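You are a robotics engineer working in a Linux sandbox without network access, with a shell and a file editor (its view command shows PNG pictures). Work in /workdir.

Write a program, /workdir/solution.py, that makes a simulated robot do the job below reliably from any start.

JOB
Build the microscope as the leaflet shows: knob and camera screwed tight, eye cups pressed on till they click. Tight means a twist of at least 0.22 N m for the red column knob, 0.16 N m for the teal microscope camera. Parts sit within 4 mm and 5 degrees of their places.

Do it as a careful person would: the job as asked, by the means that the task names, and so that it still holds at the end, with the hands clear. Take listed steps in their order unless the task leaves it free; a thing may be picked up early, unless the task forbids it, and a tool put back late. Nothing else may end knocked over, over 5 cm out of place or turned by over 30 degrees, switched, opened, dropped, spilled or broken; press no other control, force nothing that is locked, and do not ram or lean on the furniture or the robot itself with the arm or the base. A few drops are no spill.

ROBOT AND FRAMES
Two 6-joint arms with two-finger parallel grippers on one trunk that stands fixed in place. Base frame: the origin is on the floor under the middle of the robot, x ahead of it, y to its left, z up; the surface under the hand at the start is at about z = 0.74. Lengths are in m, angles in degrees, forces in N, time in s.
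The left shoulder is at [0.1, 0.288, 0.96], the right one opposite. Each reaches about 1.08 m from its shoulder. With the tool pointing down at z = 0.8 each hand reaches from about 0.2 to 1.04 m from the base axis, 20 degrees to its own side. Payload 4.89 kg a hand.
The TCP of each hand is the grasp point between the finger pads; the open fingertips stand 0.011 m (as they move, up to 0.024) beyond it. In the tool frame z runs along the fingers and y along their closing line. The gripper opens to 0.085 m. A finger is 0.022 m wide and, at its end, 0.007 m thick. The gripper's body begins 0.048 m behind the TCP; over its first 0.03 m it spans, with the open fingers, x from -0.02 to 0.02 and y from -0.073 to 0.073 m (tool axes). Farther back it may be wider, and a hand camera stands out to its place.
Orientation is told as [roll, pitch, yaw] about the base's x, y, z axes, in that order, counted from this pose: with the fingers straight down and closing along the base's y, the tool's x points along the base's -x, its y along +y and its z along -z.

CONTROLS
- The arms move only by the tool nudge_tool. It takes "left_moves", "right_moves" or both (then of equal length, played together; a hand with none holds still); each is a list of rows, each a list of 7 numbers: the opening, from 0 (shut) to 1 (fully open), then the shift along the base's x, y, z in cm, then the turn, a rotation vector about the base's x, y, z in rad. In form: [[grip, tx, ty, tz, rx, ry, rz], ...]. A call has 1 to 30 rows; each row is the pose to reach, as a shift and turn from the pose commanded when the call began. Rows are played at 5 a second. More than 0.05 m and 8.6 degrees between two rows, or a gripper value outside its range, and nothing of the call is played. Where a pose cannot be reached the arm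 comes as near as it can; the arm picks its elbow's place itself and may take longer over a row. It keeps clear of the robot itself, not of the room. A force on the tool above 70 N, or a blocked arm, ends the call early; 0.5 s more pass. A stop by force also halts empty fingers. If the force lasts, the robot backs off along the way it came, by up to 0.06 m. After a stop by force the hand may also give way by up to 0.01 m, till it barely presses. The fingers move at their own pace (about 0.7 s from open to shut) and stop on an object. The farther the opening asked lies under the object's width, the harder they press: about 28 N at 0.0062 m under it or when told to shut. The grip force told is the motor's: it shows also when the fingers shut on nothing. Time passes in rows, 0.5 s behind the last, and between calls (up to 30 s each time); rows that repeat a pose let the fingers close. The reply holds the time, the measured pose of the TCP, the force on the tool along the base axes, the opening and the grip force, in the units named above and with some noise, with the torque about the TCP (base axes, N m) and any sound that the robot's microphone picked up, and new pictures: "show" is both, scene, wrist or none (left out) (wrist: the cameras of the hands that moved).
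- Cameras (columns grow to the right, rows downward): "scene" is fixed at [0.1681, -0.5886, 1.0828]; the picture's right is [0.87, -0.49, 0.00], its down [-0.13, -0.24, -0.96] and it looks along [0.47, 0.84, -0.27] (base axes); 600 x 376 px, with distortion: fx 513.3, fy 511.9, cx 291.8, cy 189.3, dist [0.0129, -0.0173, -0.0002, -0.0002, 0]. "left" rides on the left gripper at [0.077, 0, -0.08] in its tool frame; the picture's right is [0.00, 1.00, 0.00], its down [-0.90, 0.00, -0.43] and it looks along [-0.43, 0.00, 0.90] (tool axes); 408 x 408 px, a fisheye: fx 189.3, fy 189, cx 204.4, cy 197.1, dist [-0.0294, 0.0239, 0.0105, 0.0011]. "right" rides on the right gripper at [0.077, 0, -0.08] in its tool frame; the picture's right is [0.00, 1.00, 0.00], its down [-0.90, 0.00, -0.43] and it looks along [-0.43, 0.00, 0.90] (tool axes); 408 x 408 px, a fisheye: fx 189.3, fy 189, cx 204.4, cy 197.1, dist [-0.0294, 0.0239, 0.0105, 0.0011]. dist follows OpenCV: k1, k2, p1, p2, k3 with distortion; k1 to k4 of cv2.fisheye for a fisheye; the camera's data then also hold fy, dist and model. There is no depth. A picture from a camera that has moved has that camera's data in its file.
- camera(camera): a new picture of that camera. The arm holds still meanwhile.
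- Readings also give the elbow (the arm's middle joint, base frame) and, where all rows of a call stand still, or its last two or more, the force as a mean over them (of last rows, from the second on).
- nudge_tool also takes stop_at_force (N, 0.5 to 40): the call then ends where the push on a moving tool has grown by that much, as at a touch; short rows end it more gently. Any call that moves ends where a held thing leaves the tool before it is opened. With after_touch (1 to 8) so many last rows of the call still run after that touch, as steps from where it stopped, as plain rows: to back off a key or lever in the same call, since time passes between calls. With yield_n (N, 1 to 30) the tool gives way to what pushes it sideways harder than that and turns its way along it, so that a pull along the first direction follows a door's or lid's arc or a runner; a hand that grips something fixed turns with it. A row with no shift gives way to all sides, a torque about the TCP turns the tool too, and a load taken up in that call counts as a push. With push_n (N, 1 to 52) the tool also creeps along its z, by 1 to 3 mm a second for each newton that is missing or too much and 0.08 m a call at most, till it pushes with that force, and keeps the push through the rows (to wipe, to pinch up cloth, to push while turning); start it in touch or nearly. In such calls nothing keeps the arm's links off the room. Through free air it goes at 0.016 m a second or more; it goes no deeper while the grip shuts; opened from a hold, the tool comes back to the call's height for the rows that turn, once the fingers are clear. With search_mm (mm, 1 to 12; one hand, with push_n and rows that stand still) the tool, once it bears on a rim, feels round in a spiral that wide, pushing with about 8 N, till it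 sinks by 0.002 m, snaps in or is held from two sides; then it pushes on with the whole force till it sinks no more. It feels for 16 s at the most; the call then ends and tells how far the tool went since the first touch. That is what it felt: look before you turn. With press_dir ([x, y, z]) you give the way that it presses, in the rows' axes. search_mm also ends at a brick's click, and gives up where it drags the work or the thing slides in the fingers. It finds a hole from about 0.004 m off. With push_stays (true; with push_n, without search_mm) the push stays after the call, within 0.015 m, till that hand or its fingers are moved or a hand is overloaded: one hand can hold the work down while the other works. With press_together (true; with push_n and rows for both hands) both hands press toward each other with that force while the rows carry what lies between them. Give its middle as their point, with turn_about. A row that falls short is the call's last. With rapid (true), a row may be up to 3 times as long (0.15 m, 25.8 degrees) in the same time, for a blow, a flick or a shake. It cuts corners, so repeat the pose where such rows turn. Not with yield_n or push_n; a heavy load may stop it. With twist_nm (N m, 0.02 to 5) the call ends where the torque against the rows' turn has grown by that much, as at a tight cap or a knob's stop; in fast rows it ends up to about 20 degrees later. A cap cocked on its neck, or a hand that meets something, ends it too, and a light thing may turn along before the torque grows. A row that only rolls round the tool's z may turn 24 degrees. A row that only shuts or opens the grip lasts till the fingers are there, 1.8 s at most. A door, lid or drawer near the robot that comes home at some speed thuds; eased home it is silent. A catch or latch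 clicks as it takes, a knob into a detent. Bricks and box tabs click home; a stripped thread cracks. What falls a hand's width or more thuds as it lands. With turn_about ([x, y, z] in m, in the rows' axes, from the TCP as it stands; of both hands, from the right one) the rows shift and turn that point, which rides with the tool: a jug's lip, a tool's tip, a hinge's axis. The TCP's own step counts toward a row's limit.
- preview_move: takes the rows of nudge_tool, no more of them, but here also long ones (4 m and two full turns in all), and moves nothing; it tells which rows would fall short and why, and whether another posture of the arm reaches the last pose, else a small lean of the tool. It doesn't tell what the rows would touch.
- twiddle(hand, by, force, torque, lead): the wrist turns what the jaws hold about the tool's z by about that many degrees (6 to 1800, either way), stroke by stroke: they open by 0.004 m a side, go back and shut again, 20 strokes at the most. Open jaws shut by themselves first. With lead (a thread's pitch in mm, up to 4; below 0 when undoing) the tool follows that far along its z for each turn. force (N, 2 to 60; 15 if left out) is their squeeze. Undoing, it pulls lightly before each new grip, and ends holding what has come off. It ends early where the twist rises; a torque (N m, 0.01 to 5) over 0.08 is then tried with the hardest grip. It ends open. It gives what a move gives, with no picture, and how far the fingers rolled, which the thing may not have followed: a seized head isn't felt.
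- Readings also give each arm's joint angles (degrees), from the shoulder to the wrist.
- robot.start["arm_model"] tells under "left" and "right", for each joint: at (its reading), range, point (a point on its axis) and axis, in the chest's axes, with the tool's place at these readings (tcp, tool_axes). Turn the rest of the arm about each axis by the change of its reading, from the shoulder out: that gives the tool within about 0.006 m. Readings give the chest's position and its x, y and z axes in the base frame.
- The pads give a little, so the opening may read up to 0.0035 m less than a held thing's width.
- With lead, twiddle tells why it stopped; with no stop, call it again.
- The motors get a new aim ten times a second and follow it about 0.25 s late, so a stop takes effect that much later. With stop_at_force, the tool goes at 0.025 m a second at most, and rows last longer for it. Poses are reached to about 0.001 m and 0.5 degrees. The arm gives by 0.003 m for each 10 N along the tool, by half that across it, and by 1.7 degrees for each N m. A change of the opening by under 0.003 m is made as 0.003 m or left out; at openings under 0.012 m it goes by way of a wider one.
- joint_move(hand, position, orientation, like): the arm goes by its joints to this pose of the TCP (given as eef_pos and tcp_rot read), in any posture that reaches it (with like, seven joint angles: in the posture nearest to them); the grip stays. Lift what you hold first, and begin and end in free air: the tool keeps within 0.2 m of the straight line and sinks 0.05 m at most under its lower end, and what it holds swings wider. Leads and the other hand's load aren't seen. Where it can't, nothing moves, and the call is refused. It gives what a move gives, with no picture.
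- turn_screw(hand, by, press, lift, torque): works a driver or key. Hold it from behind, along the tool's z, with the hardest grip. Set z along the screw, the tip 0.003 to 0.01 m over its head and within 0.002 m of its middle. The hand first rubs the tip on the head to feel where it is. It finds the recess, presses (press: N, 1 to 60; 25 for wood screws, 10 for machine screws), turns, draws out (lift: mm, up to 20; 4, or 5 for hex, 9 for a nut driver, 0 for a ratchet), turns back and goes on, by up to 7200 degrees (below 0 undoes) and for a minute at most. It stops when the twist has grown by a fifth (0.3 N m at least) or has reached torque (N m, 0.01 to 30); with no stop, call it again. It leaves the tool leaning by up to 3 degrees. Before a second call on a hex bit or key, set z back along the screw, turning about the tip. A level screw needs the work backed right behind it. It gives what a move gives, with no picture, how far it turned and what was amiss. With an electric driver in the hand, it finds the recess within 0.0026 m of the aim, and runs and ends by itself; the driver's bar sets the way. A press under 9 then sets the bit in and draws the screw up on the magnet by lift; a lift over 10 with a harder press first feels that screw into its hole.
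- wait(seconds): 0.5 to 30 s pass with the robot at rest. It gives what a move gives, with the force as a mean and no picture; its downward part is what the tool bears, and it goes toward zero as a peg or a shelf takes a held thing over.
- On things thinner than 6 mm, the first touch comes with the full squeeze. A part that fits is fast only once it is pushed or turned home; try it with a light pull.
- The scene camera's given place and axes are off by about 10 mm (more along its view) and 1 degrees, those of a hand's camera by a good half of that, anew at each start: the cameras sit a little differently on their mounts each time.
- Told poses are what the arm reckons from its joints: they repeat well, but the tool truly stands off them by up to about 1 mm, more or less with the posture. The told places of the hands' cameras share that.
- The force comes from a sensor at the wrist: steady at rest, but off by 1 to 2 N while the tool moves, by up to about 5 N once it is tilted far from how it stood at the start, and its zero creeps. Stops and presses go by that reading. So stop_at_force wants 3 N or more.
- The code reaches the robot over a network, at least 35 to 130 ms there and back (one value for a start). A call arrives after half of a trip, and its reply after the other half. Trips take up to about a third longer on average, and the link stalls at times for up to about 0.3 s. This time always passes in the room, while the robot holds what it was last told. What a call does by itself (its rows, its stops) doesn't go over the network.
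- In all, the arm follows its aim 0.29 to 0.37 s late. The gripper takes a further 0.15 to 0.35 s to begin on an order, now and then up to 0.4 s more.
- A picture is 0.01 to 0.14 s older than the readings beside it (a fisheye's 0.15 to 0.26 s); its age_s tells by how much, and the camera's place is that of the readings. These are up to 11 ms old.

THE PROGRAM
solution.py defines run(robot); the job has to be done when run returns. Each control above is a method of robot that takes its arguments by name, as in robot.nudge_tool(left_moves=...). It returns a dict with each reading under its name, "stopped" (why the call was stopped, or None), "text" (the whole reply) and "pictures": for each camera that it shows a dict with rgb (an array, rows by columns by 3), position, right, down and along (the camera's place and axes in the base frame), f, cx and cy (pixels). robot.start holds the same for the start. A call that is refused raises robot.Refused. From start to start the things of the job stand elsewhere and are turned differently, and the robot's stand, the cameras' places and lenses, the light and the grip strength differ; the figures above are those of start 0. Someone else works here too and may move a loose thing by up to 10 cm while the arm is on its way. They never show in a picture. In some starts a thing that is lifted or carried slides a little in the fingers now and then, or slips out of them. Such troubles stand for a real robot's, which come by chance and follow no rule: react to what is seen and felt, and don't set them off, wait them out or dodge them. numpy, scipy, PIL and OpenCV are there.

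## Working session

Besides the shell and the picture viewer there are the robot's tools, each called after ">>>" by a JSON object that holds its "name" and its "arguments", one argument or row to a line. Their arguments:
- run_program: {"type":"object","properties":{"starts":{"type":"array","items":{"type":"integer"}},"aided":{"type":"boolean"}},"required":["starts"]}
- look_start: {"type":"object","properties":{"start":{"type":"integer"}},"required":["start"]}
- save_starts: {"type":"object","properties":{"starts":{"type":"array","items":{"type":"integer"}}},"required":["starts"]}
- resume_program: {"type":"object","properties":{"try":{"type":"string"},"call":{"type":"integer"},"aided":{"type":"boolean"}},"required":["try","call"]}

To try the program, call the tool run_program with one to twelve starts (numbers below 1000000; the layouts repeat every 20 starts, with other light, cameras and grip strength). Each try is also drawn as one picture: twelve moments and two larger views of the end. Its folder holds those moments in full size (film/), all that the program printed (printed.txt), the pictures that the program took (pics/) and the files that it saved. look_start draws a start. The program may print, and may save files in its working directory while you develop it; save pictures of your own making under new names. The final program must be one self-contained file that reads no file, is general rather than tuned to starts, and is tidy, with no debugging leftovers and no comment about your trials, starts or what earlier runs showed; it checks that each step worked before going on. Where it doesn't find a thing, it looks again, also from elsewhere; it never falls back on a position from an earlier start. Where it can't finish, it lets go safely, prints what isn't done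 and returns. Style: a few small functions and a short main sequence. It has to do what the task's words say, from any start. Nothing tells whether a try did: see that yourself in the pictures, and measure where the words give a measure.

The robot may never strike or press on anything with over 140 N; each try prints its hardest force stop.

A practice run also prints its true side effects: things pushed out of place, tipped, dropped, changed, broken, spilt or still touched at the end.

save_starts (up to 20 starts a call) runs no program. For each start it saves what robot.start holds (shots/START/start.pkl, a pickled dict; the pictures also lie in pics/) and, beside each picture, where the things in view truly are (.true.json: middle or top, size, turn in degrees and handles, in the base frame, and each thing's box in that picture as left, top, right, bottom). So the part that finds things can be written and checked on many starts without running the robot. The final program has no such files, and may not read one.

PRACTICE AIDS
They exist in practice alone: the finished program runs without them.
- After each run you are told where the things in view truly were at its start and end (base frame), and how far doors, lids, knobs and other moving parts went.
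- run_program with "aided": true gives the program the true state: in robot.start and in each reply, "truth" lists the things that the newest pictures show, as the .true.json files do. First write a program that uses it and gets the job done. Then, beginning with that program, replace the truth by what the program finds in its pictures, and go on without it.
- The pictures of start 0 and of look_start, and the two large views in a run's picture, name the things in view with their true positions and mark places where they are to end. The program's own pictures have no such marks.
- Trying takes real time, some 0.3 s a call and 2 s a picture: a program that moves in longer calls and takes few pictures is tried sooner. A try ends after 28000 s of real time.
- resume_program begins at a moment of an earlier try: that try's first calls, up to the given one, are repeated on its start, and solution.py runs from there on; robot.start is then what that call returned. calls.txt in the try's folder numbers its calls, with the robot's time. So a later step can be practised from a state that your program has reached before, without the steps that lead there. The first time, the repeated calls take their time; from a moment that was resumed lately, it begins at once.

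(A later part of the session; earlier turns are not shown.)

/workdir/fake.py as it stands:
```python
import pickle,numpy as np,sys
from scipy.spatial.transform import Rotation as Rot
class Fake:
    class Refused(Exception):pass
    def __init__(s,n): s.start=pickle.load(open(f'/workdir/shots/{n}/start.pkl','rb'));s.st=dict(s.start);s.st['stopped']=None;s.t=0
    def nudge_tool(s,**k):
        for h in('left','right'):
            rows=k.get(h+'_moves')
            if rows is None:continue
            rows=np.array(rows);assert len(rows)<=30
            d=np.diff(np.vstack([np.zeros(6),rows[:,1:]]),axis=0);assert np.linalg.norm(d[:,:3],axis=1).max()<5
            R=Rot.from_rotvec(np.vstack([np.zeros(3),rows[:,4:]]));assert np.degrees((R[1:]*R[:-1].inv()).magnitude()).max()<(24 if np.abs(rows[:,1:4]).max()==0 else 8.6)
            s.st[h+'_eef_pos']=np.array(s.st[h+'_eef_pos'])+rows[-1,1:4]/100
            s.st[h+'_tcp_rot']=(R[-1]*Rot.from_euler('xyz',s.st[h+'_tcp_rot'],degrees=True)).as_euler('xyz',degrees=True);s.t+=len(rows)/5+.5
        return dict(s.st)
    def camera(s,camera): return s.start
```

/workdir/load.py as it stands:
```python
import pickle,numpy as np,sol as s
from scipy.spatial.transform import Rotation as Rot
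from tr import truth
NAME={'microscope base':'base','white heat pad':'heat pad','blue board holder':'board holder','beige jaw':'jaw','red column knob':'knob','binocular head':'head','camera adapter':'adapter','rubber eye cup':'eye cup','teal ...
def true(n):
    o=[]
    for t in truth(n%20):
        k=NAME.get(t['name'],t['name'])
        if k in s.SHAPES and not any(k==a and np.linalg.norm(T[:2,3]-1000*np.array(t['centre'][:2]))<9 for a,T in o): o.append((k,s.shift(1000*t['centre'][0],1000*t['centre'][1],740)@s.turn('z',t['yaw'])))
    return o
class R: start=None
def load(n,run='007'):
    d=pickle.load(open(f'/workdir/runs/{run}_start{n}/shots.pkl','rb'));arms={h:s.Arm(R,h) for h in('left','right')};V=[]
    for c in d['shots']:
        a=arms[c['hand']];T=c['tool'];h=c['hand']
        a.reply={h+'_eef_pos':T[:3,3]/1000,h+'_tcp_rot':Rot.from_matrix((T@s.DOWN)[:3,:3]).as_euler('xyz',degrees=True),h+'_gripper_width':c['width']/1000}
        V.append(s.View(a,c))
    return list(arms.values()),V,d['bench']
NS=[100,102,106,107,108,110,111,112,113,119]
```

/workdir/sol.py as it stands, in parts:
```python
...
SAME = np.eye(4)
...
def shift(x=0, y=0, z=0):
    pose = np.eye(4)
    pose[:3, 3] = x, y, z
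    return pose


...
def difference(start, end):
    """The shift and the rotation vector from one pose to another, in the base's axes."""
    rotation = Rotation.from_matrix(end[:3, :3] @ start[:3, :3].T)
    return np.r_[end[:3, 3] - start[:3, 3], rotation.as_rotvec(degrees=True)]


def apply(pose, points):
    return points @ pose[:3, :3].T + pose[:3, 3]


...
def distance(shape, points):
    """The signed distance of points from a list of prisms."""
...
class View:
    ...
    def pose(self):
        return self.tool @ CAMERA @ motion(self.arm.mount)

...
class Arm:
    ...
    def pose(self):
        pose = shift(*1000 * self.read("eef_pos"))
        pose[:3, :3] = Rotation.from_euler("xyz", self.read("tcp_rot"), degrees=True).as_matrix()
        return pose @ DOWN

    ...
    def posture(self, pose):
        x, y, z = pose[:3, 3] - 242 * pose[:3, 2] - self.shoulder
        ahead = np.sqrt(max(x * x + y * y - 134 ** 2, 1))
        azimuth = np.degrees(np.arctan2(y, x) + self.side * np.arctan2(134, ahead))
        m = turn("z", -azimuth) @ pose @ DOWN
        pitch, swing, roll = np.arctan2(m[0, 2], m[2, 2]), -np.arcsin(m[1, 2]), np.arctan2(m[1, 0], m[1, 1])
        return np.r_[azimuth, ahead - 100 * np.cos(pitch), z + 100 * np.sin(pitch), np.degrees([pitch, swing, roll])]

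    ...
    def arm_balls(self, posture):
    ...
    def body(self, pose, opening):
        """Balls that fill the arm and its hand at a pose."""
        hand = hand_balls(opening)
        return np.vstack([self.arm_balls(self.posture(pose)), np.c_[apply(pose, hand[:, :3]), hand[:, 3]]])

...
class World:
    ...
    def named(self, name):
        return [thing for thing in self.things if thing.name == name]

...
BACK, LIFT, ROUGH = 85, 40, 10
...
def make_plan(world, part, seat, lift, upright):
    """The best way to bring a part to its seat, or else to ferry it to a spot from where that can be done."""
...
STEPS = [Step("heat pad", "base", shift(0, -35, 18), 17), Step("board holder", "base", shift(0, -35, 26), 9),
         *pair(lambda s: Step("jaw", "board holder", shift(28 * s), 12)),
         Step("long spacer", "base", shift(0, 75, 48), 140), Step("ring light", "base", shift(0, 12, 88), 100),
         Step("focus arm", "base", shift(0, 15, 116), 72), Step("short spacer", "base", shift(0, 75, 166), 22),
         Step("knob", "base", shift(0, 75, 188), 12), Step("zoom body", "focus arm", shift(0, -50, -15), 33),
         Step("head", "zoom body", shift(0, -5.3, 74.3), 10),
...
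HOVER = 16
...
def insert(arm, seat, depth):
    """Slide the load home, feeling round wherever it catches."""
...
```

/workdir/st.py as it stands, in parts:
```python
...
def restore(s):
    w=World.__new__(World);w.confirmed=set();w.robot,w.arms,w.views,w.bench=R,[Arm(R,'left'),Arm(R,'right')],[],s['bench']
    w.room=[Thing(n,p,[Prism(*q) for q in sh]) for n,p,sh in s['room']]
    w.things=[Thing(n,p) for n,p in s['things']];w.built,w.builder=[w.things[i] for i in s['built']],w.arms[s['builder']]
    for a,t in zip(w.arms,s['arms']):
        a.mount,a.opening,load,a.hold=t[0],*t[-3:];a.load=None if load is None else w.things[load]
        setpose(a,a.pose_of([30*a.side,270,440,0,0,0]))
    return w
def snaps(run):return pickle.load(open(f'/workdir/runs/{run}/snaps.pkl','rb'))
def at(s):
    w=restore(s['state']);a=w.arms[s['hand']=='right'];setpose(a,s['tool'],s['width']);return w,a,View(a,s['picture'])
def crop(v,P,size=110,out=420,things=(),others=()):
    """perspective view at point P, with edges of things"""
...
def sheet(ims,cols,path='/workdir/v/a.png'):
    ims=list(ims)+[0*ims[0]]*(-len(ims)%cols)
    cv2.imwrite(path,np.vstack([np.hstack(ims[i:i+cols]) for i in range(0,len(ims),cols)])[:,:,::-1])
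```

```bash
cd /workdir; cut -c1-200 runs/015_start104/log.txt | grep -v " stack \| host \| plan "; cat > /tmp/a.py <<'E'
import sys;sys.path.insert(0,'/workdir')
import st
from sol import *
S=st.snaps('015_start104');ims=[]
for s in S:
    if s['tag'] in('lifted','lowered'):
        w,a,v=st.at(s);p=a.load;p.pose=a.pose@inv(s['state']['grasps'][0][0][1])
        ims.append(st.crop(v,apply(p.pose,np.array([0,0,8.])),70,300,[p]))
st.sheet(ims,4)
print(S[0]['truth'][:2] if isinstance(S[0]['truth'],list) else S[0]['truth'])
E
python /tmp/a.py
```

```text
 280  685.0 CHECKPOINT ==== out 32.5
 282  690.2 before grasp 0.85 [0.36 0.21 0.00 0.00 0.00 0.00]
 285  696.7 gripped None 31.60 [1.90] [0.40 0.40 3.60 -0.05 0.10 -0.01] [-0.08 0.40 -0.54 0.16 0.48 0.00]
 289  703.5 hold 0.67 [-0.57 0.15 0.00 -0.00 0.00 0.00] 34.00
 289  703.5 hold 0.68 [-1.07 0.02 1.14 -0.07 -1.52 0.00] 34.00
 292  709.7 lower -1 at [0.61 0.48 0.45 -0.51 -0.01 -0.13] [-1.80 -0.40 0.90 0.05 -0.13 0.01] 
 294  711.9 lower 22 at [0.43 -0.05 20.65 -0.51 0.09 -0.11] [0.00 0.60 -0.80 -0.08 -0.05 -0.08] 
 296  716.3 hold 0.69 [-0.04 0.06 -0.00 -0.00 0.00 -0.00] 34.00
 296  716.3 hold 0.70 [-0.08 -0.00 0.75 -0.09 -1.51 -0.00] 34.00
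 298  720.6 lower -4 at [0.13 -0.58 -0.89 0.20 -0.10 0.10] [0.30 -0.10 0.60 0.01 0.03 -0.01] stopped in row 11 (left hand):
 301  724.2 set down False [-0.91 -0.25 0.00 0.00 0.00 0.00]
 301  724.2 CHECKPOINT ==== out 30.5
 303  726.7 before grasp 0.83 [-0.02 0.00 0.00 0.00 0.00 0.00]
 306  733.3 gripped None 30.40 [3.00] [0.60 0.30 0.50 0.00 0.08 0.00] [-0.30 0.06 -0.14 0.16 -0.32 0.41]
 310  739.3 hold 0.68 [-0.40 0.07 0.00 -0.00 0.00 -0.00] 33.70
 310  739.3 hold 0.73 [-1.12 0.15 1.57 -0.19 -1.84 -0.00] 33.70
 313  745.7 lower -1 at [0.02 0.23 0.47 0.01 0.35 -0.08] [-2.30 0.50 4.00 -0.13 0.05 -0.09] 
 315  747.9 lower 22 at [0.11 -0.20 20.30 0.02 0.45 -0.07] [0.00 -0.10 -0.20 0.00 0.00 -0.04] 
 317  752.3 hold 0.67 [-0.08 0.39 -0.00 0.00 0.00 -0.00] 34.00
 317  752.3 hold 0.68 [-0.10 0.30 0.68 -0.13 -1.44 -0.00] 34.00
 319  756.4 lower -4 at [1.03 0.53 -0.20 0.10 -0.20 0.20] [-0.10 -0.60 1.40 0.06 0.00 -0.01] stopped in row 10 (left hand):
 322  759.8 set down False [0.54 0.13 0.00 0.00 0.00 0.00]
 322  759.8 CHECKPOINT ==== out30 31.5
 324  763.5 before grasp 0.76 [0.10 0.39 0.00 0.00 0.00 -0.00]
 327  769.9 gripped None 32.00 [2.10] [1.10 -0.10 1.40 0.04 0.07 0.00] [-0.07 0.48 -0.17 -0.14 0.14 -0.20]
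 331  775.9 hold 0.59 [0.07 0.70 0.00 -0.00 0.00 -0.00] 32.00
 331  775.9 hold 0.64 [-1.17 0.22 1.19 -0.07 0.94 0.00] 32.00
 334  782.6 lower -1 at [0.42 0.08 0.41 0.20 -0.09 -0.05] [-2.30 1.00 4.50 0.00 0.18 -0.02] 
 336  784.8 lower 22 at [0.24 0.52 20.34 0.11 -0.19 -0.01] [0.20 0.20 0.80 0.00 0.02 -0.01] 
 338  789.3 hold 0.70 [-0.11 -0.69 -0.00 -0.00 -0.00 0.00] 33.70
 338  789.3 hold 0.72 [-0.31 -0.59 0.20 0.28 0.04 0.06] 33.70
 340  793.6 lower -4 at [0.60 0.07 -0.41 -0.00 0.10 0.00] [0.80 -0.10 0.80 -0.01 0.00 0.03] the left forearm leant on some
 343  797.0 set down False [0.40 -0.35 0.00 0.00 0.00 -0.00]
 343  797.0 CHECKPOINT ==== wall 6.5
 345  800.4 before grasp 0.86 [0.16 -0.08 0.00 0.00 0.00 0.00]
 348  807.3 gripped None 7.10 [13.20] [0.50 0.00 1.00 -0.01 0.06 -0.01] [-0.36 0.53 0.55 -0.08 -0.53 0.21]
 352  813.9 hold 0.72 [-1.20 0.35 0.00 -0.00 -0.00 -0.00] 8.30
 352  813.9 hold 0.76 [-2.05 0.17 1.00 -0.07 0.72 -0.02] 8.30
 355  820.0 lower -1 at [0.17 -0.48 0.65 0.29 -0.10 0.03] [-1.60 1.60 2.90 -0.06 -0.12 -0.02] 
 357  822.2 lower 22 at [-0.10 -0.76 20.82 0.29 0.00 0.05] [0.20 0.60 0.50 -0.08 0.09 -0.06] 
 359  826.7 hold 0.79 [0.19 -0.57 -0.00 -0.00 0.00 0.00] 8.80
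 359  826.7 hold 0.79 [-0.04 -0.51 0.28 0.22 0.29 0.01] 8.80
 361  830.8 lower -4 at [-0.25 0.35 0.23 0.30 -0.00 0.10] [0.20 -1.00 1.40 0.14 0.01 0.00] stopped in row 10 (left hand):
 364  834.0 set down False [-0.39 0.87 0.00 0.00 0.00 0.00]
 364  834.0 CHECKPOINT ==== wall 5
 366  836.4 before grasp 0.86 [-0.02 -0.26 0.00 0.00 0.00 0.00]
 369  842.9 gripped None 6.80 [17.00] [0.10 0.60 0.30 -0.08 0.00 -0.01] [-0.07 -0.06 -0.15 -0.48 0.16 0.12]
 373  849.5 hold 0.75 [-0.90 0.95 -0.00 -0.00 0.00 0.00] 8.30
 373  849.5 hold 0.78 [-1.67 0.77 1.14 -0.09 0.46 -0.01] 8.30
 376  855.9 lower -1 at [0.41 -0.05 0.53 0.00 -0.29 -0.13] [-2.20 1.60 3.80 -0.11 0.03 -0.07] 
 378  858.1 lower 22 at [0.78 -0.22 20.27 0.00 -0.29 -0.13] [0.00 0.70 -0.10 -0.09 0.00 -0.08] 
 380  862.4 hold 0.78 [0.23 -0.54 0.00 -0.00 0.00 -0.00] 8.80
 380  862.4 hold 0.77 [0.52 -0.43 0.39 0.35 -1.04 0.01] 8.80
 382  866.6 lower -4 at [-0.29 0.12 0.04 0.30 -0.00 0.20] [0.20 -0.40 1.30 0.03 0.03 0.01] stopped in row 10 (left hand):
 385  869.7 set down False [-0.77 0.61 0.00 0.00 0.00 0.00]
 385  869.7 CHECKPOINT ==== wall30 6
 387  873.2 before grasp 0.77 [0.71 0.18 0.00 0.00 0.00 -0.00]
 390  879.5 gripped None 6.00 [0.20] [1.20 -0.70 1.70 0.03 0.07 0.04] [-0.36 -0.45 0.47 0.30 -0.17 -0.18]
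 394  886.1 hold 0.22 [-0.76 -0.04 -0.00 -0.00 -0.00 -0.00] 5.60
 394  886.1 hold 0.40 [-1.80 -0.12 -0.52 0.04 -1.45 -0.02] 5.60
 397  892.1 lower -1 at [0.77 -0.01 -0.56 -0.03 -0.25 -0.30] [0.80 -0.40 0.60 0.06 0.12 -0.02] 
 399  894.3 lower 22 at [0.34 -0.08 22.19 -0.03 -0.25 -0.30] [0.80 0.10 0.40 -0.01 0.10 -0.03] 
 401  899.4 hold 0.26 [-0.79 0.32 0.00 -0.00 0.00 -0.00] 5.60
 401  899.4 hold 0.26 [-1.08 0.23 -0.39 -0.13 -0.25 -0.07] 5.60
 403  903.7 lower -4 at [0.29 -0.05 -0.98 0.32 0.05 0.03] [0.90 -0.80 1.30 0.06 0.02 0.01] stopped in row 11 (left hand):
 406  907.1 set down False [-0.17 -0.14 0.00 0.00 0.00 -0.00]
 406  907.1 CHECKPOINT ==== eye cup
 408  911.0 before grasp 0.88 [-0.34 0.24 0.00 0.00 0.00 0.00]
 411  917.6 gripped None 6.50 [27.70] [1.00 0.00 1.50 -0.01 0.14 0.00] [-0.53 0.64 -0.45 0.26 -0.15 0.42]
 414  924.1 hold 0.35 [-0.81 0.00 0.00 0.00 0.00 -0.00] 6.50
 414  924.1 hold 0.41 [-0.28 -0.11 -4.21 0.19 5.07 -0.01] 6.50
 417  930.6 lower -1 at [0.06 0.68 0.48 0.19 -0.02 -0.37] [-2.30 0.20 4.30 -0.07 -0.05 -0.05] 
 422  939.8 HEARD heard: snap | stopped in row 12 (left hand): Fl
 422  939.8 press 20 [1.22 -0.03 -1.35] [-0.80 1.10 3.20 -0.02 0.01 -0.06]
 424  941.5 released free 0.70 [-0.00 -0.12 -0.68 -0.04 -0.09 -0.00]
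 424  941.5 released 0.72 [-0.21 -0.06 -0.02 -0.00 -0.02 -0.00]
 424  941.5 CHECKPOINT ==== eye cup
 426  946.4 before grasp 0.88 [-0.22 -0.13 0.00 0.00 0.00 0.01]
 429  953.0 gripped None 6.50 [27.10] [0.60 0.40 0.20 -0.06 0.07 -0.01] [-0.64 0.32 -0.15 -0.24 -0.14 -0.09]
 432  959.4 hold 0.67 [-1.86 0.68 0.00 -0.00 0.00 0.00] 8.00
 432  959.4 hold 0.73 [-3.65 0.30 2.18 -0.06 1.38 -0.03] 8.00
 435  965.6 lower -1 at [0.36 -0.13 0.88 -0.22 0.10 0.44] [-2.50 2.60 3.30 -0.09 -0.12 -0.03] 
 440  974.8 HEARD heard: snap | stopped in row 12 (left hand): Fl
 440  974.8 press 20 [1.18 0.60 -1.39] [-1.10 0.60 4.40 -0.08 -0.08 -0.04]
 442  976.4 released free 0.70 [-0.09 0.20 -0.96 0.16 0.13 0.00]
 442  976.4 released 0.68 [-0.36 0.26 -0.03 0.01 0.00 0.00]
 442  976.4 CHECKPOINT ==== adapter
 444  981.4 before grasp 0.76 [0.25 -0.07 0.00 0.00 0.00 0.01]
 447  988.0 gripped None 29.20 [28.10] [0.20 0.60 1.40 -0.07 0.02 0.00] [-0.25 0.04 0.38 0.11 0.19 -0.25]
 450  993.6 hold 0.85 [-0.12 0.46 -0.00 -0.00 0.00 0.00] 29.20
 450  993.6 hold 0.87 [0.52 0.47 -0.74 0.34 -0.37 0.00] 29.20
 453 1003.3 lower -3 at [0.36 0.48 1.05 0.00 -0.37 -0.15] [0.50 -0.30 1.00 -0.01 0.05 -0.01] stopped in row 26 (left hand):
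 456 1006.6 released free 0.72 [0.25 -0.17 -0.22 0.17 0.67 -0.00]
 456 1006.6 released 0.69 [0.53 -0.26 0.01 0.04 0.10 -0.00]
 456 1006.6 CHECKPOINT ==== camera
 458 1013.4 before grasp 0.55 [0.06 -0.87 0.00 0.00 0.00 -4.06]
 461 1019.7 gripped None 38.10 [27.40] [0.50 0.50 0.60 -0.02 0.02 0.02] [-0.08 0.36 0.18 -0.27 -0.13 -0.08]
 464 1025.0 hold 0.62 [0.71 0.48 -0.00 -0.00 -0.00 -0.00] 38.10
 464 1025.0 hold 0.68 [1.61 0.44 -0.30 -0.07 -1.57 -0.28] 38.10
 466 1029.1 lower -4 at [0.48 0.26 0.43 0.39 -0.10 0.55] [1.10 0.20 0.50 -0.04 0.09 0.01] stopped in row 10 (left hand):
 469 1032.3 set down False [0.86 -1.00 0.00 0.00 0.00 -0.52]
 469 1032.3 CHECKPOINT ==== camera
 471 1034.9 before grasp 0.72 [-0.85 0.57 0.00 0.00 0.00 -0.27]
 474 1042.0 gripped None 38.10 [27.40] [0.80 -0.10 0.80 0.00 0.08 -0.01] [0.02 -0.03 0.22 -0.20 0.10 -0.19]
 477 1047.8 hold 0.74 [-0.44 0.65 -0.00 -0.00 -0.00 -0.00] 38.10
 477 1047.8 hold 0.84 [0.30 0.54 0.15 -0.28 -1.61 0.10] 38.10
 480 1053.6 lower -1 at [-0.42 0.47 4.05 0.17 -0.20 0.35] [-0.30 0.50 1.30 -0.06 0.09 -0.01] stopped in row 6 (left hand): 
 481 1057.1 stroke [-1.20 -0.60 4.14] -159.95 [-1.20 -1.10 2.90 -0.07 0.14 0.00] 38.10 
 487 1071.9 stroke [-0.45 0.37 3.52] -160.07 [-3.20 0.60 1.40 -0.04 0.35 -0.01] 38.10 
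 493 1086.3 stroke [0.59 -0.02 -4.08] -160.08 [-5.50 -0.10 36.00 -0.44 0.21 0.03] 38.80 
 499 1102.8 stroke [0.71 -0.22 -5.48] -160.22 [-4.70 1.00 35.80 -0.33 0.12 -0.03] 39.30 
 505 1118.1 stroke [0.48 0.15 -6.08] -159.84 [-4.40 1.50 38.10 -0.38 0.12 0.02] 39.30 
 511 1130.4 stroke [0.31 0.16 -3.48] 46.97 [-3.80 0.40 3.20 -0.01 -0.09 -0.02] 37.60 stopped in row 7 (left hand): the torque grew by the amount 
 517 1140.5 tighten 0.00 -3.78 128.82 [-2.50 -0.60 1.60 -0.10 0.11 -0.01] 38.10 stopped in row 5 (left hand): the torque grew by the amount 
 523 1147.1 socket [np.float32(0.6111111), np.float32(0.038700864)] [-15.04 3.36 244.08 0.72 -0.14 -129.77]
 527 1152.8 released free 0.84 [0.41 0.51 -0.54 -0.66 0.39 -0.18]
 527 1152.8 released 0.83 [0.42 0.64 -0.00 -0.05 0.05 -0.10]
 527 1152.8 CHECKPOINT end
[{'name': 'microscope base', 'centre': [0.591, 0.344, 0.84], 'size': [0.17, 0.22, 0.2], 'yaw': -94.0, 'tilt': 0, 'foot_top_z': [0.74, 0.94]}, {'name': 'white heat pad', 'centre': [0.557, 0.347, 0.762], 'size': [0.12, 0.05, 0.008], 'yaw': 86.0, 'tilt': 0, 'foot_top_z': [0.758, 0.766]}]
```

View /workdir/v/a.png

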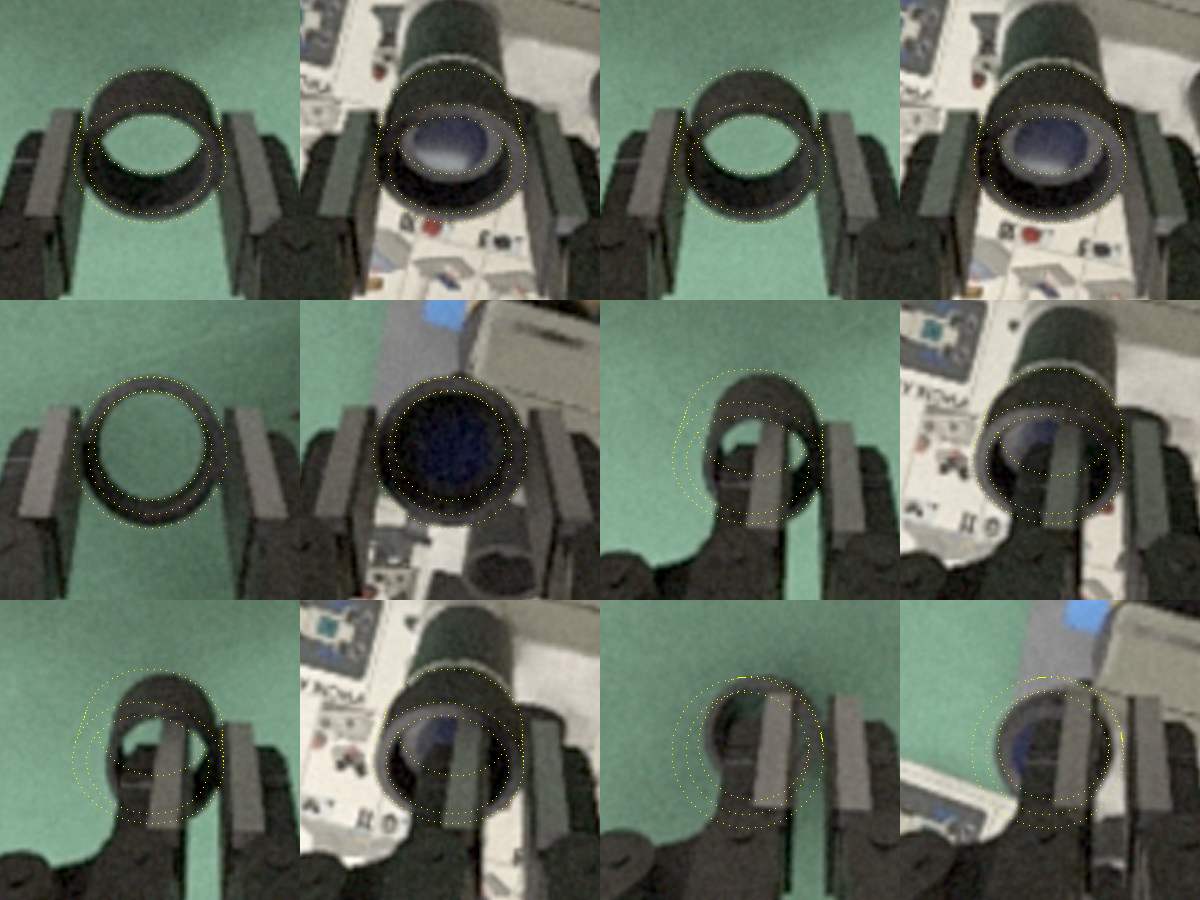

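```bash
cd /workdir && cat > /tmp/a.py <<'E'
import sys;sys.path.insert(0,'/workdir')
import st,pickle
from sol import *
for run,n in (('014_start104',317),('014_start104',336),('015_start104',343),('015_start104',406)):
    S=st.snaps(run)
    s=[s for s in S if s['n']==n][0]
    w,a,v=st.at(s)
    tool=s['tool']@shift(z=85)
    print(run,n,a.posture(tool))
    B=a.arm_balls(a.posture(tool))
    for b in B[14:22]:
        d=[( round((distance(t.shape,apply(inv(t.pose),b[None,:3]))-b[3])[0],1),t.name) for t in w.things+w.room]
        print(b,sorted(d)[:2])
E
python /tmp/a.py
```

```text
014_start104 317 [ -9.67 511.74  74.54  28.9    2.53  -4.75]
[ 473.91  349.47 1127.47   48.  ] [(np.float64(80.5), 'eye cup'), (np.float64(90.3), 'eyepiece')]
[ 504.1   344.32 1096.5    48.  ] [(np.float64(42.9), 'eye cup'), (np.float64(52.7), 'eyepiece')]
[ 534.28  339.18 1065.52   48.  ] [(np.float64(13.4), 'eye cup'), (np.float64(22.3), 'eyepiece')]
[ 564.46  334.04 1034.54   48.  ] [(np.float64(7.2), 'eye cup'), (np.float64(11.4), 'eyepiece')]
[ 566.14  343.9  1034.54   48.  ] [(np.float64(11.0), 'eye cup'), (np.float64(14.9), 'eyepiece')]
[ 558.08  296.58 1034.54   48.  ] [(np.float64(4.9), 'eye cup'), (np.float64(9.5), 'eyepiece')]
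[ 550.02  249.26 1034.54   48.  ] [(np.float64(27.8), 'eye cup'), (np.float64(32.5), 'eyepiece')]
[ 541.96  201.94 1034.54   48.  ] [(np.float64(65.2), 'eye cup'), (np.float64(69.4), 'eyepiece')]
014_start104 336 [ -9.78 519.22  72.86  30.2    2.53  -4.51]
[ 480.49  347.52 1125.12   48.  ] [(np.float64(76.0), 'eye cup'), (np.float64(85.8), 'eyepiece')]
[ 510.89  342.28 1094.37   48.  ] [(np.float64(39.8), 'eye cup'), (np.float64(49.6), 'eyepiece')]
[ 541.28  337.04 1063.61   48.  ] [(np.float64(13.8), 'eye cup'), (np.float64(22.2), 'eyepiece')]
[ 571.68  331.8  1032.86   48.  ] [(np.float64(12.5), 'eye cup'), (np.float64(15.3), 'eyepiece')]
[ 573.38  341.65 1032.86   48.  ] [(np.float64(16.0), 'eye cup'), (np.float64(18.4), 'head')]
[ 565.22  294.35 1032.86   48.  ] [(np.float64(10.7), 'eye cup'), (np.float64(13.9), 'eyepiece')]
[ 557.07  247.05 1032.86   48.  ] [(np.float64(32.4), 'eye cup'), (np.float64(35.9), 'eyepiece')]
[ 548.91  199.74 1032.86   48.  ] [(np.float64(68.7), 'eye cup'), (np.float64(72.1), 'eyepiece')]
015_start104 343 [-11.1  523.44  68.88  29.95   1.9   -3.12]
[ 483.03  336.98 1121.34   48.  ] [(np.float64(80.4), 'eyepiece'), (np.float64(86.4), 'eyepiece')]
[ 513.24  331.05 1090.52   48.  ] [(np.float64(44.4), 'eyepiece'), (np.float64(54.5), 'eyepiece')]
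[ 543.44  325.12 1059.7    48.  ] [(np.float64(18.1), 'eyepiece'), (np.float64(34.1), 'eyepiece')]
[ 573.64  319.19 1028.88   48.  ] [(np.float64(13.6), 'eyepiece'), (np.float64(15.0), 'head')]
[ 575.57  329.01 1028.88   48.  ] [(np.float64(13.9), 'head'), (np.float64(15.7), 'eyepiece')]
[ 566.32  281.91 1028.88   48.  ] [(np.float64(17.5), 'eyepiece'), (np.float64(22.7), 'head')]
[ 557.08  234.8  1028.88   48.  ] [(np.float64(43.6), 'eyepiece'), (np.float64(47.9), 'head')]
[ 547.83  187.7  1028.88   48.  ] [(np.float64(81.5), 'eyepiece'), (np.float64(84.8), 'head')]
015_start104 406 [-32.57 572.51  72.77  31.47  -1.45   2.37]
[ 458.33  165.52 1117.08   48.  ] [(np.float64(146.0), 'eyepiece'), (np.float64(164.5), 'head')]
[ 486.37  147.6  1088.98   48.  ] [(np.float64(138.7), 'eyepiece'), (np.float64(152.2), 'head')]
[ 514.41  129.69 1060.87   48.  ] [(np.float64(141.3), 'eyepiece'), (np.float64(148.9), 'head')]
[ 542.45  111.77 1032.77   48.  ] [(np.float64(152.2), 'eyepiece'), (np.float64(155.0), 'head')]
[ 547.84  120.2  1032.77   48.  ] [(np.float64(145.0), 'eyepiece'), (np.float64(147.7), 'head')]
[ 521.99   79.75 1032.77   48.  ] [(np.float64(181.6), 'eyepiece'), (np.float64(184.8), 'head')]
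[ 496.15   39.3  1032.77   48.  ] [(np.float64(215.4), 'camera'), (np.float64(219.7), 'power supply')]
[ 470.31   -1.15 1032.77   48.  ] [(np.float64(216.3), 'power supply'), (np.float64(230.3), 'camera')]
```

View /workdir/runs/014_start104/film/09_802s.png

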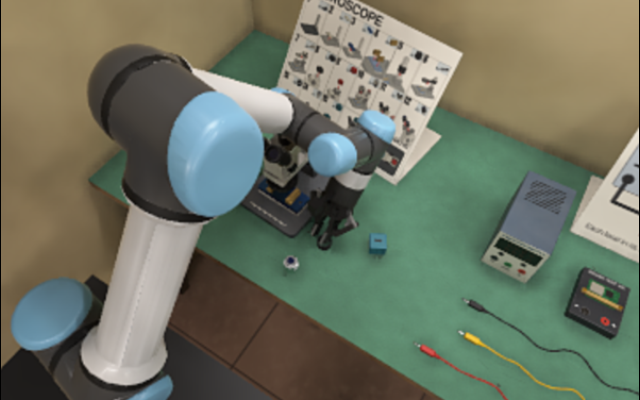

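```bash
cd /workdir && grep -n -m12 -A3 "==== long spacer" runs/014_start112/log.txt | cut -c1-220 | head -20; cat > /tmp/a.py <<'E'
import sys;sys.path.insert(0,'/workdir')
import st,pickle,glob
from sol import *
f=sorted(glob.glob('runs/014_start112/state_*.pkl'),key=lambda f:int(f.split('_')[-1][:-4]))[-1]
w=st.restore(pickle.load(open(f,'rb')))
step=STEPS[4];part=w.named('long spacer')[0]
plan=make_plan(w,part,w.built[0].pose@step.seat,step.depth+HOVER,False)
a=plan.arm
print(difference(SAME,w.bench),difference(SAME,w.built[0].pose),difference(SAME,part.pose))
for T in (plan.source@plan.grasp.tool@shift(z=-BACK),plan.source@plan.grasp.tool,plan.target@plan.grasp.tool):
    print(a.name,T[:3,3],a.posture(T))
    B=a.body(T,50);print(B[np.argsort(B[:,0]-B[:,3])[:1]], B[-5:])
E
python /tmp/a.py; cat t_plan.py mkworlds.py
```

```text
68: 108  287.4 CHECKPOINT ==== long spacer
69- 108  287.4 plan 5.03 right [-11.01 0.00 44.79 0.00 -40.00 0.00] 36 
70- 109  291.5 TROUBLE the right arm did not get there (None)
71: 109  291.5 CHECKPOINT ==== long spacer
72- 109  291.5 plan 5.03 right [-11.01 0.00 44.79 0.00 -40.00 0.00] 36 
73- 110  293.1 TROUBLE the right arm did not get there (None)
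74: 110  293.1 CHECKPOINT ==== long spacer
75- 110  293.1 plan 5.03 right [-11.01 0.00 44.79 0.00 -40.00 0.00] 36 
76- 111  294.9 TROUBLE the right arm did not get there (None)
77: 111  294.9 CHECKPOINT ==== long spacer
78- 111  294.9 plan 5.03 right [-11.01 0.00 44.79 0.00 -40.00 0.00] 36 
79- 112  296.8 TROUBLE the right arm did not get there (None)
80: 112  296.8 CHECKPOINT ==== long spacer
81- 112  296.8 plan 5.03 right [-11.01 0.00 44.79 0.00 -40.00 0.00] 36 
82- 113  298.5 TROUBLE the right arm did not get there (None)
83: 113  298.5 CHECKPOINT ==== long spacer
84- 113  298.5 plan 5.03 right [-11.01 0.00 44.79 0.00 -40.00 0.00] 36 
85- 114  300.4 TROUBLE the right arm did not get there (None)
86: 114  300.4 CHECKPOINT ==== long spacer
87- 114  300.4 plan 5.03 right [-11.01 0.00 44.79 0.00 -40.00 0.00] 36 
[910. 138. 740.   0.   0. -45.] [ 794.76 -388.36  740.      0.      0.     44.72] [ 496.2  -526.    740.      0.      0.    -28.02]
right [ 438.25 -495.16  849.9 ] [-34.29 123.44  11.23 -39.83   4.02   4.81]
[[ 137.74 -305.98  960.     62.  ]] [[ 341.68 -443.77  889.52   20.  ]
 [ 333.42 -439.37  879.93   20.  ]
 [ 325.16 -434.98  870.33   20.  ]
 [ 370.15 -458.93  941.82   39.  ]
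 [ 353.13 -449.87  964.81   39.  ]]
right [ 486.48 -520.83  784.79] [-32.95 181.01 -53.97 -39.9    3.17   3.78]
[[ 135.06 -304.2   960.     62.  ]] [[ 389.91 -469.44  824.4    20.  ]
 [ 381.65 -465.04  814.81   20.  ]
 [ 373.39 -460.65  805.22   20.  ]
 [ 418.39 -484.59  876.71   39.  ]
 [ 401.36 -475.53  899.69   39.  ]]
right [ 734.24 -327.24  832.79] [  6.9  496.2   12.42 -27.23 -30.51 -44.62]
[[  43.43 -283.    960.     62.  ]] [[ 657.27 -249.51  872.4    20.  ]
 [ 650.69 -242.86  862.81   20.  ]
 [ 644.1  -236.21  853.22   20.  ]
 [ 679.97 -272.43  924.71   39.  ]
 [ 666.4  -258.73  947.69   39.  ]]
import st,pickle,time,sys
from sol import *
W=pickle.load(open('worlds.pkl','rb'))
def host_of(w,step):
    hosts=[t for t in w.built if t.name==step.host];return hosts[sum(t.name==step.part for t in w.built)%len(hosts)]
if __name__=='__main__':
  for n in map(int,sys.argv[1:]):
    w=st.restore(W[n]);out=[];t=time.time()
    for step in STEPS:
        k=step.part;T=host_of(w,step).pose@step.seat
        c=[p for p in w.named(k) if p not in w.built]
        if not c:
            p=Thing(k,T);w.things.append(p);w.built.append(p);continue
        o=k[:5];show=0
        for i in range(3):
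            pl=cheapest(*(make_plan(w,p,T,step.depth+HOVER,k in THREADS) for p in c));show|=pl.cost>(6 if 'long' in k else 2.9)
            o+=f' {"F"*pl.ferry}{pl.arm.name[0]}{pl.cost:.1f}/{pl.grasp.tilt}/{pl.grasp.width:.0f}' if pl.arm else ' ####'
            p=pl.part or c[0]
            if not pl.ferry:break
            p.pose=pl.target
        if show:out.append(o)
        p.pose=T;w.built.append(p)
    print(n,' | '.join(out),round(time.time()-t),flush=True)
"""cache of offline worlds per layout -> worlds.pkl"""
from load import *
from sol import *
import fake,glob,st
LEAF={10:(543,-460,-92),11:(516,-400,-89),12:(549,-502,-88),13:(540,-406,-91),19:(528,-358,-81),0:(534,-478,-88),2:(555,-508,-91),6:(555,-424,-91),7:(546,-448,-91),8:(540,-421,-93)}
def state(w):
    T=w.things
    return dict(bench=w.bench,room=[(t.name,t.pose,[tuple(p) for p in t.shape]) for t in w.room],things=[(t.name,t.pose) for t in T],built=[T.index(t) for t in w.built],builder=w.arms.index(w.builder),arms=[(a.mount,85,None,SAME) for a in w.arms])
out={}
for n in range(20):
    F=[f for f in glob.glob('runs/*/state_*.pkl') if int(f.split('start')[1].split('/')[0])%20==n and int(f.split('state_')[1][:-4])<45 and int(f[5:8])>=9]
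    if F:
        f=max(F,key=lambda f:(f[5:8],-int(f.split('state_')[1][:-4])));s=pickle.load(open(f,'rb'))
        if len(s['built'])==1 and s['things'][s['built'][0]][0]=='base':out[n]=s;print(n,f);continue
        F=[g for g in F if g[5:8]!=f[5:8]];f=max(F,key=lambda f:(f[5:8],-int(f.split('state_')[1][:-4])));out[n]=pickle.load(open(f,'rb'));print(n,f);continue
    w=World(fake.Fake(n))
    if n+100 in NS:
        arms,V,B=load(n+100);M=pickle.load(open('mounts2.pkl','rb'))
        for a in arms:a.mount=M[n+100,a.name][0]
        w.views=V
    w.place_room(0);x,y,a=LEAF.get(n,(550,-430,-90))
    w.things=[Thing('leaflet',w.bench@shift(x,y)@turn('z',a)),Thing('power supply',w.bench@shift(398,-956)@turn('z',-90))]+[Thing(k,P) for k,P in true(n)]
    w.built=w.named('base');w.builder=min(w.arms,key=lambda a:norm(a.shoulder-w.built[0].pose[:3,3]));out[n]=state(w);print(n,len(w.things))
pickle.dump(out,open('worlds.pkl','wb'))
```

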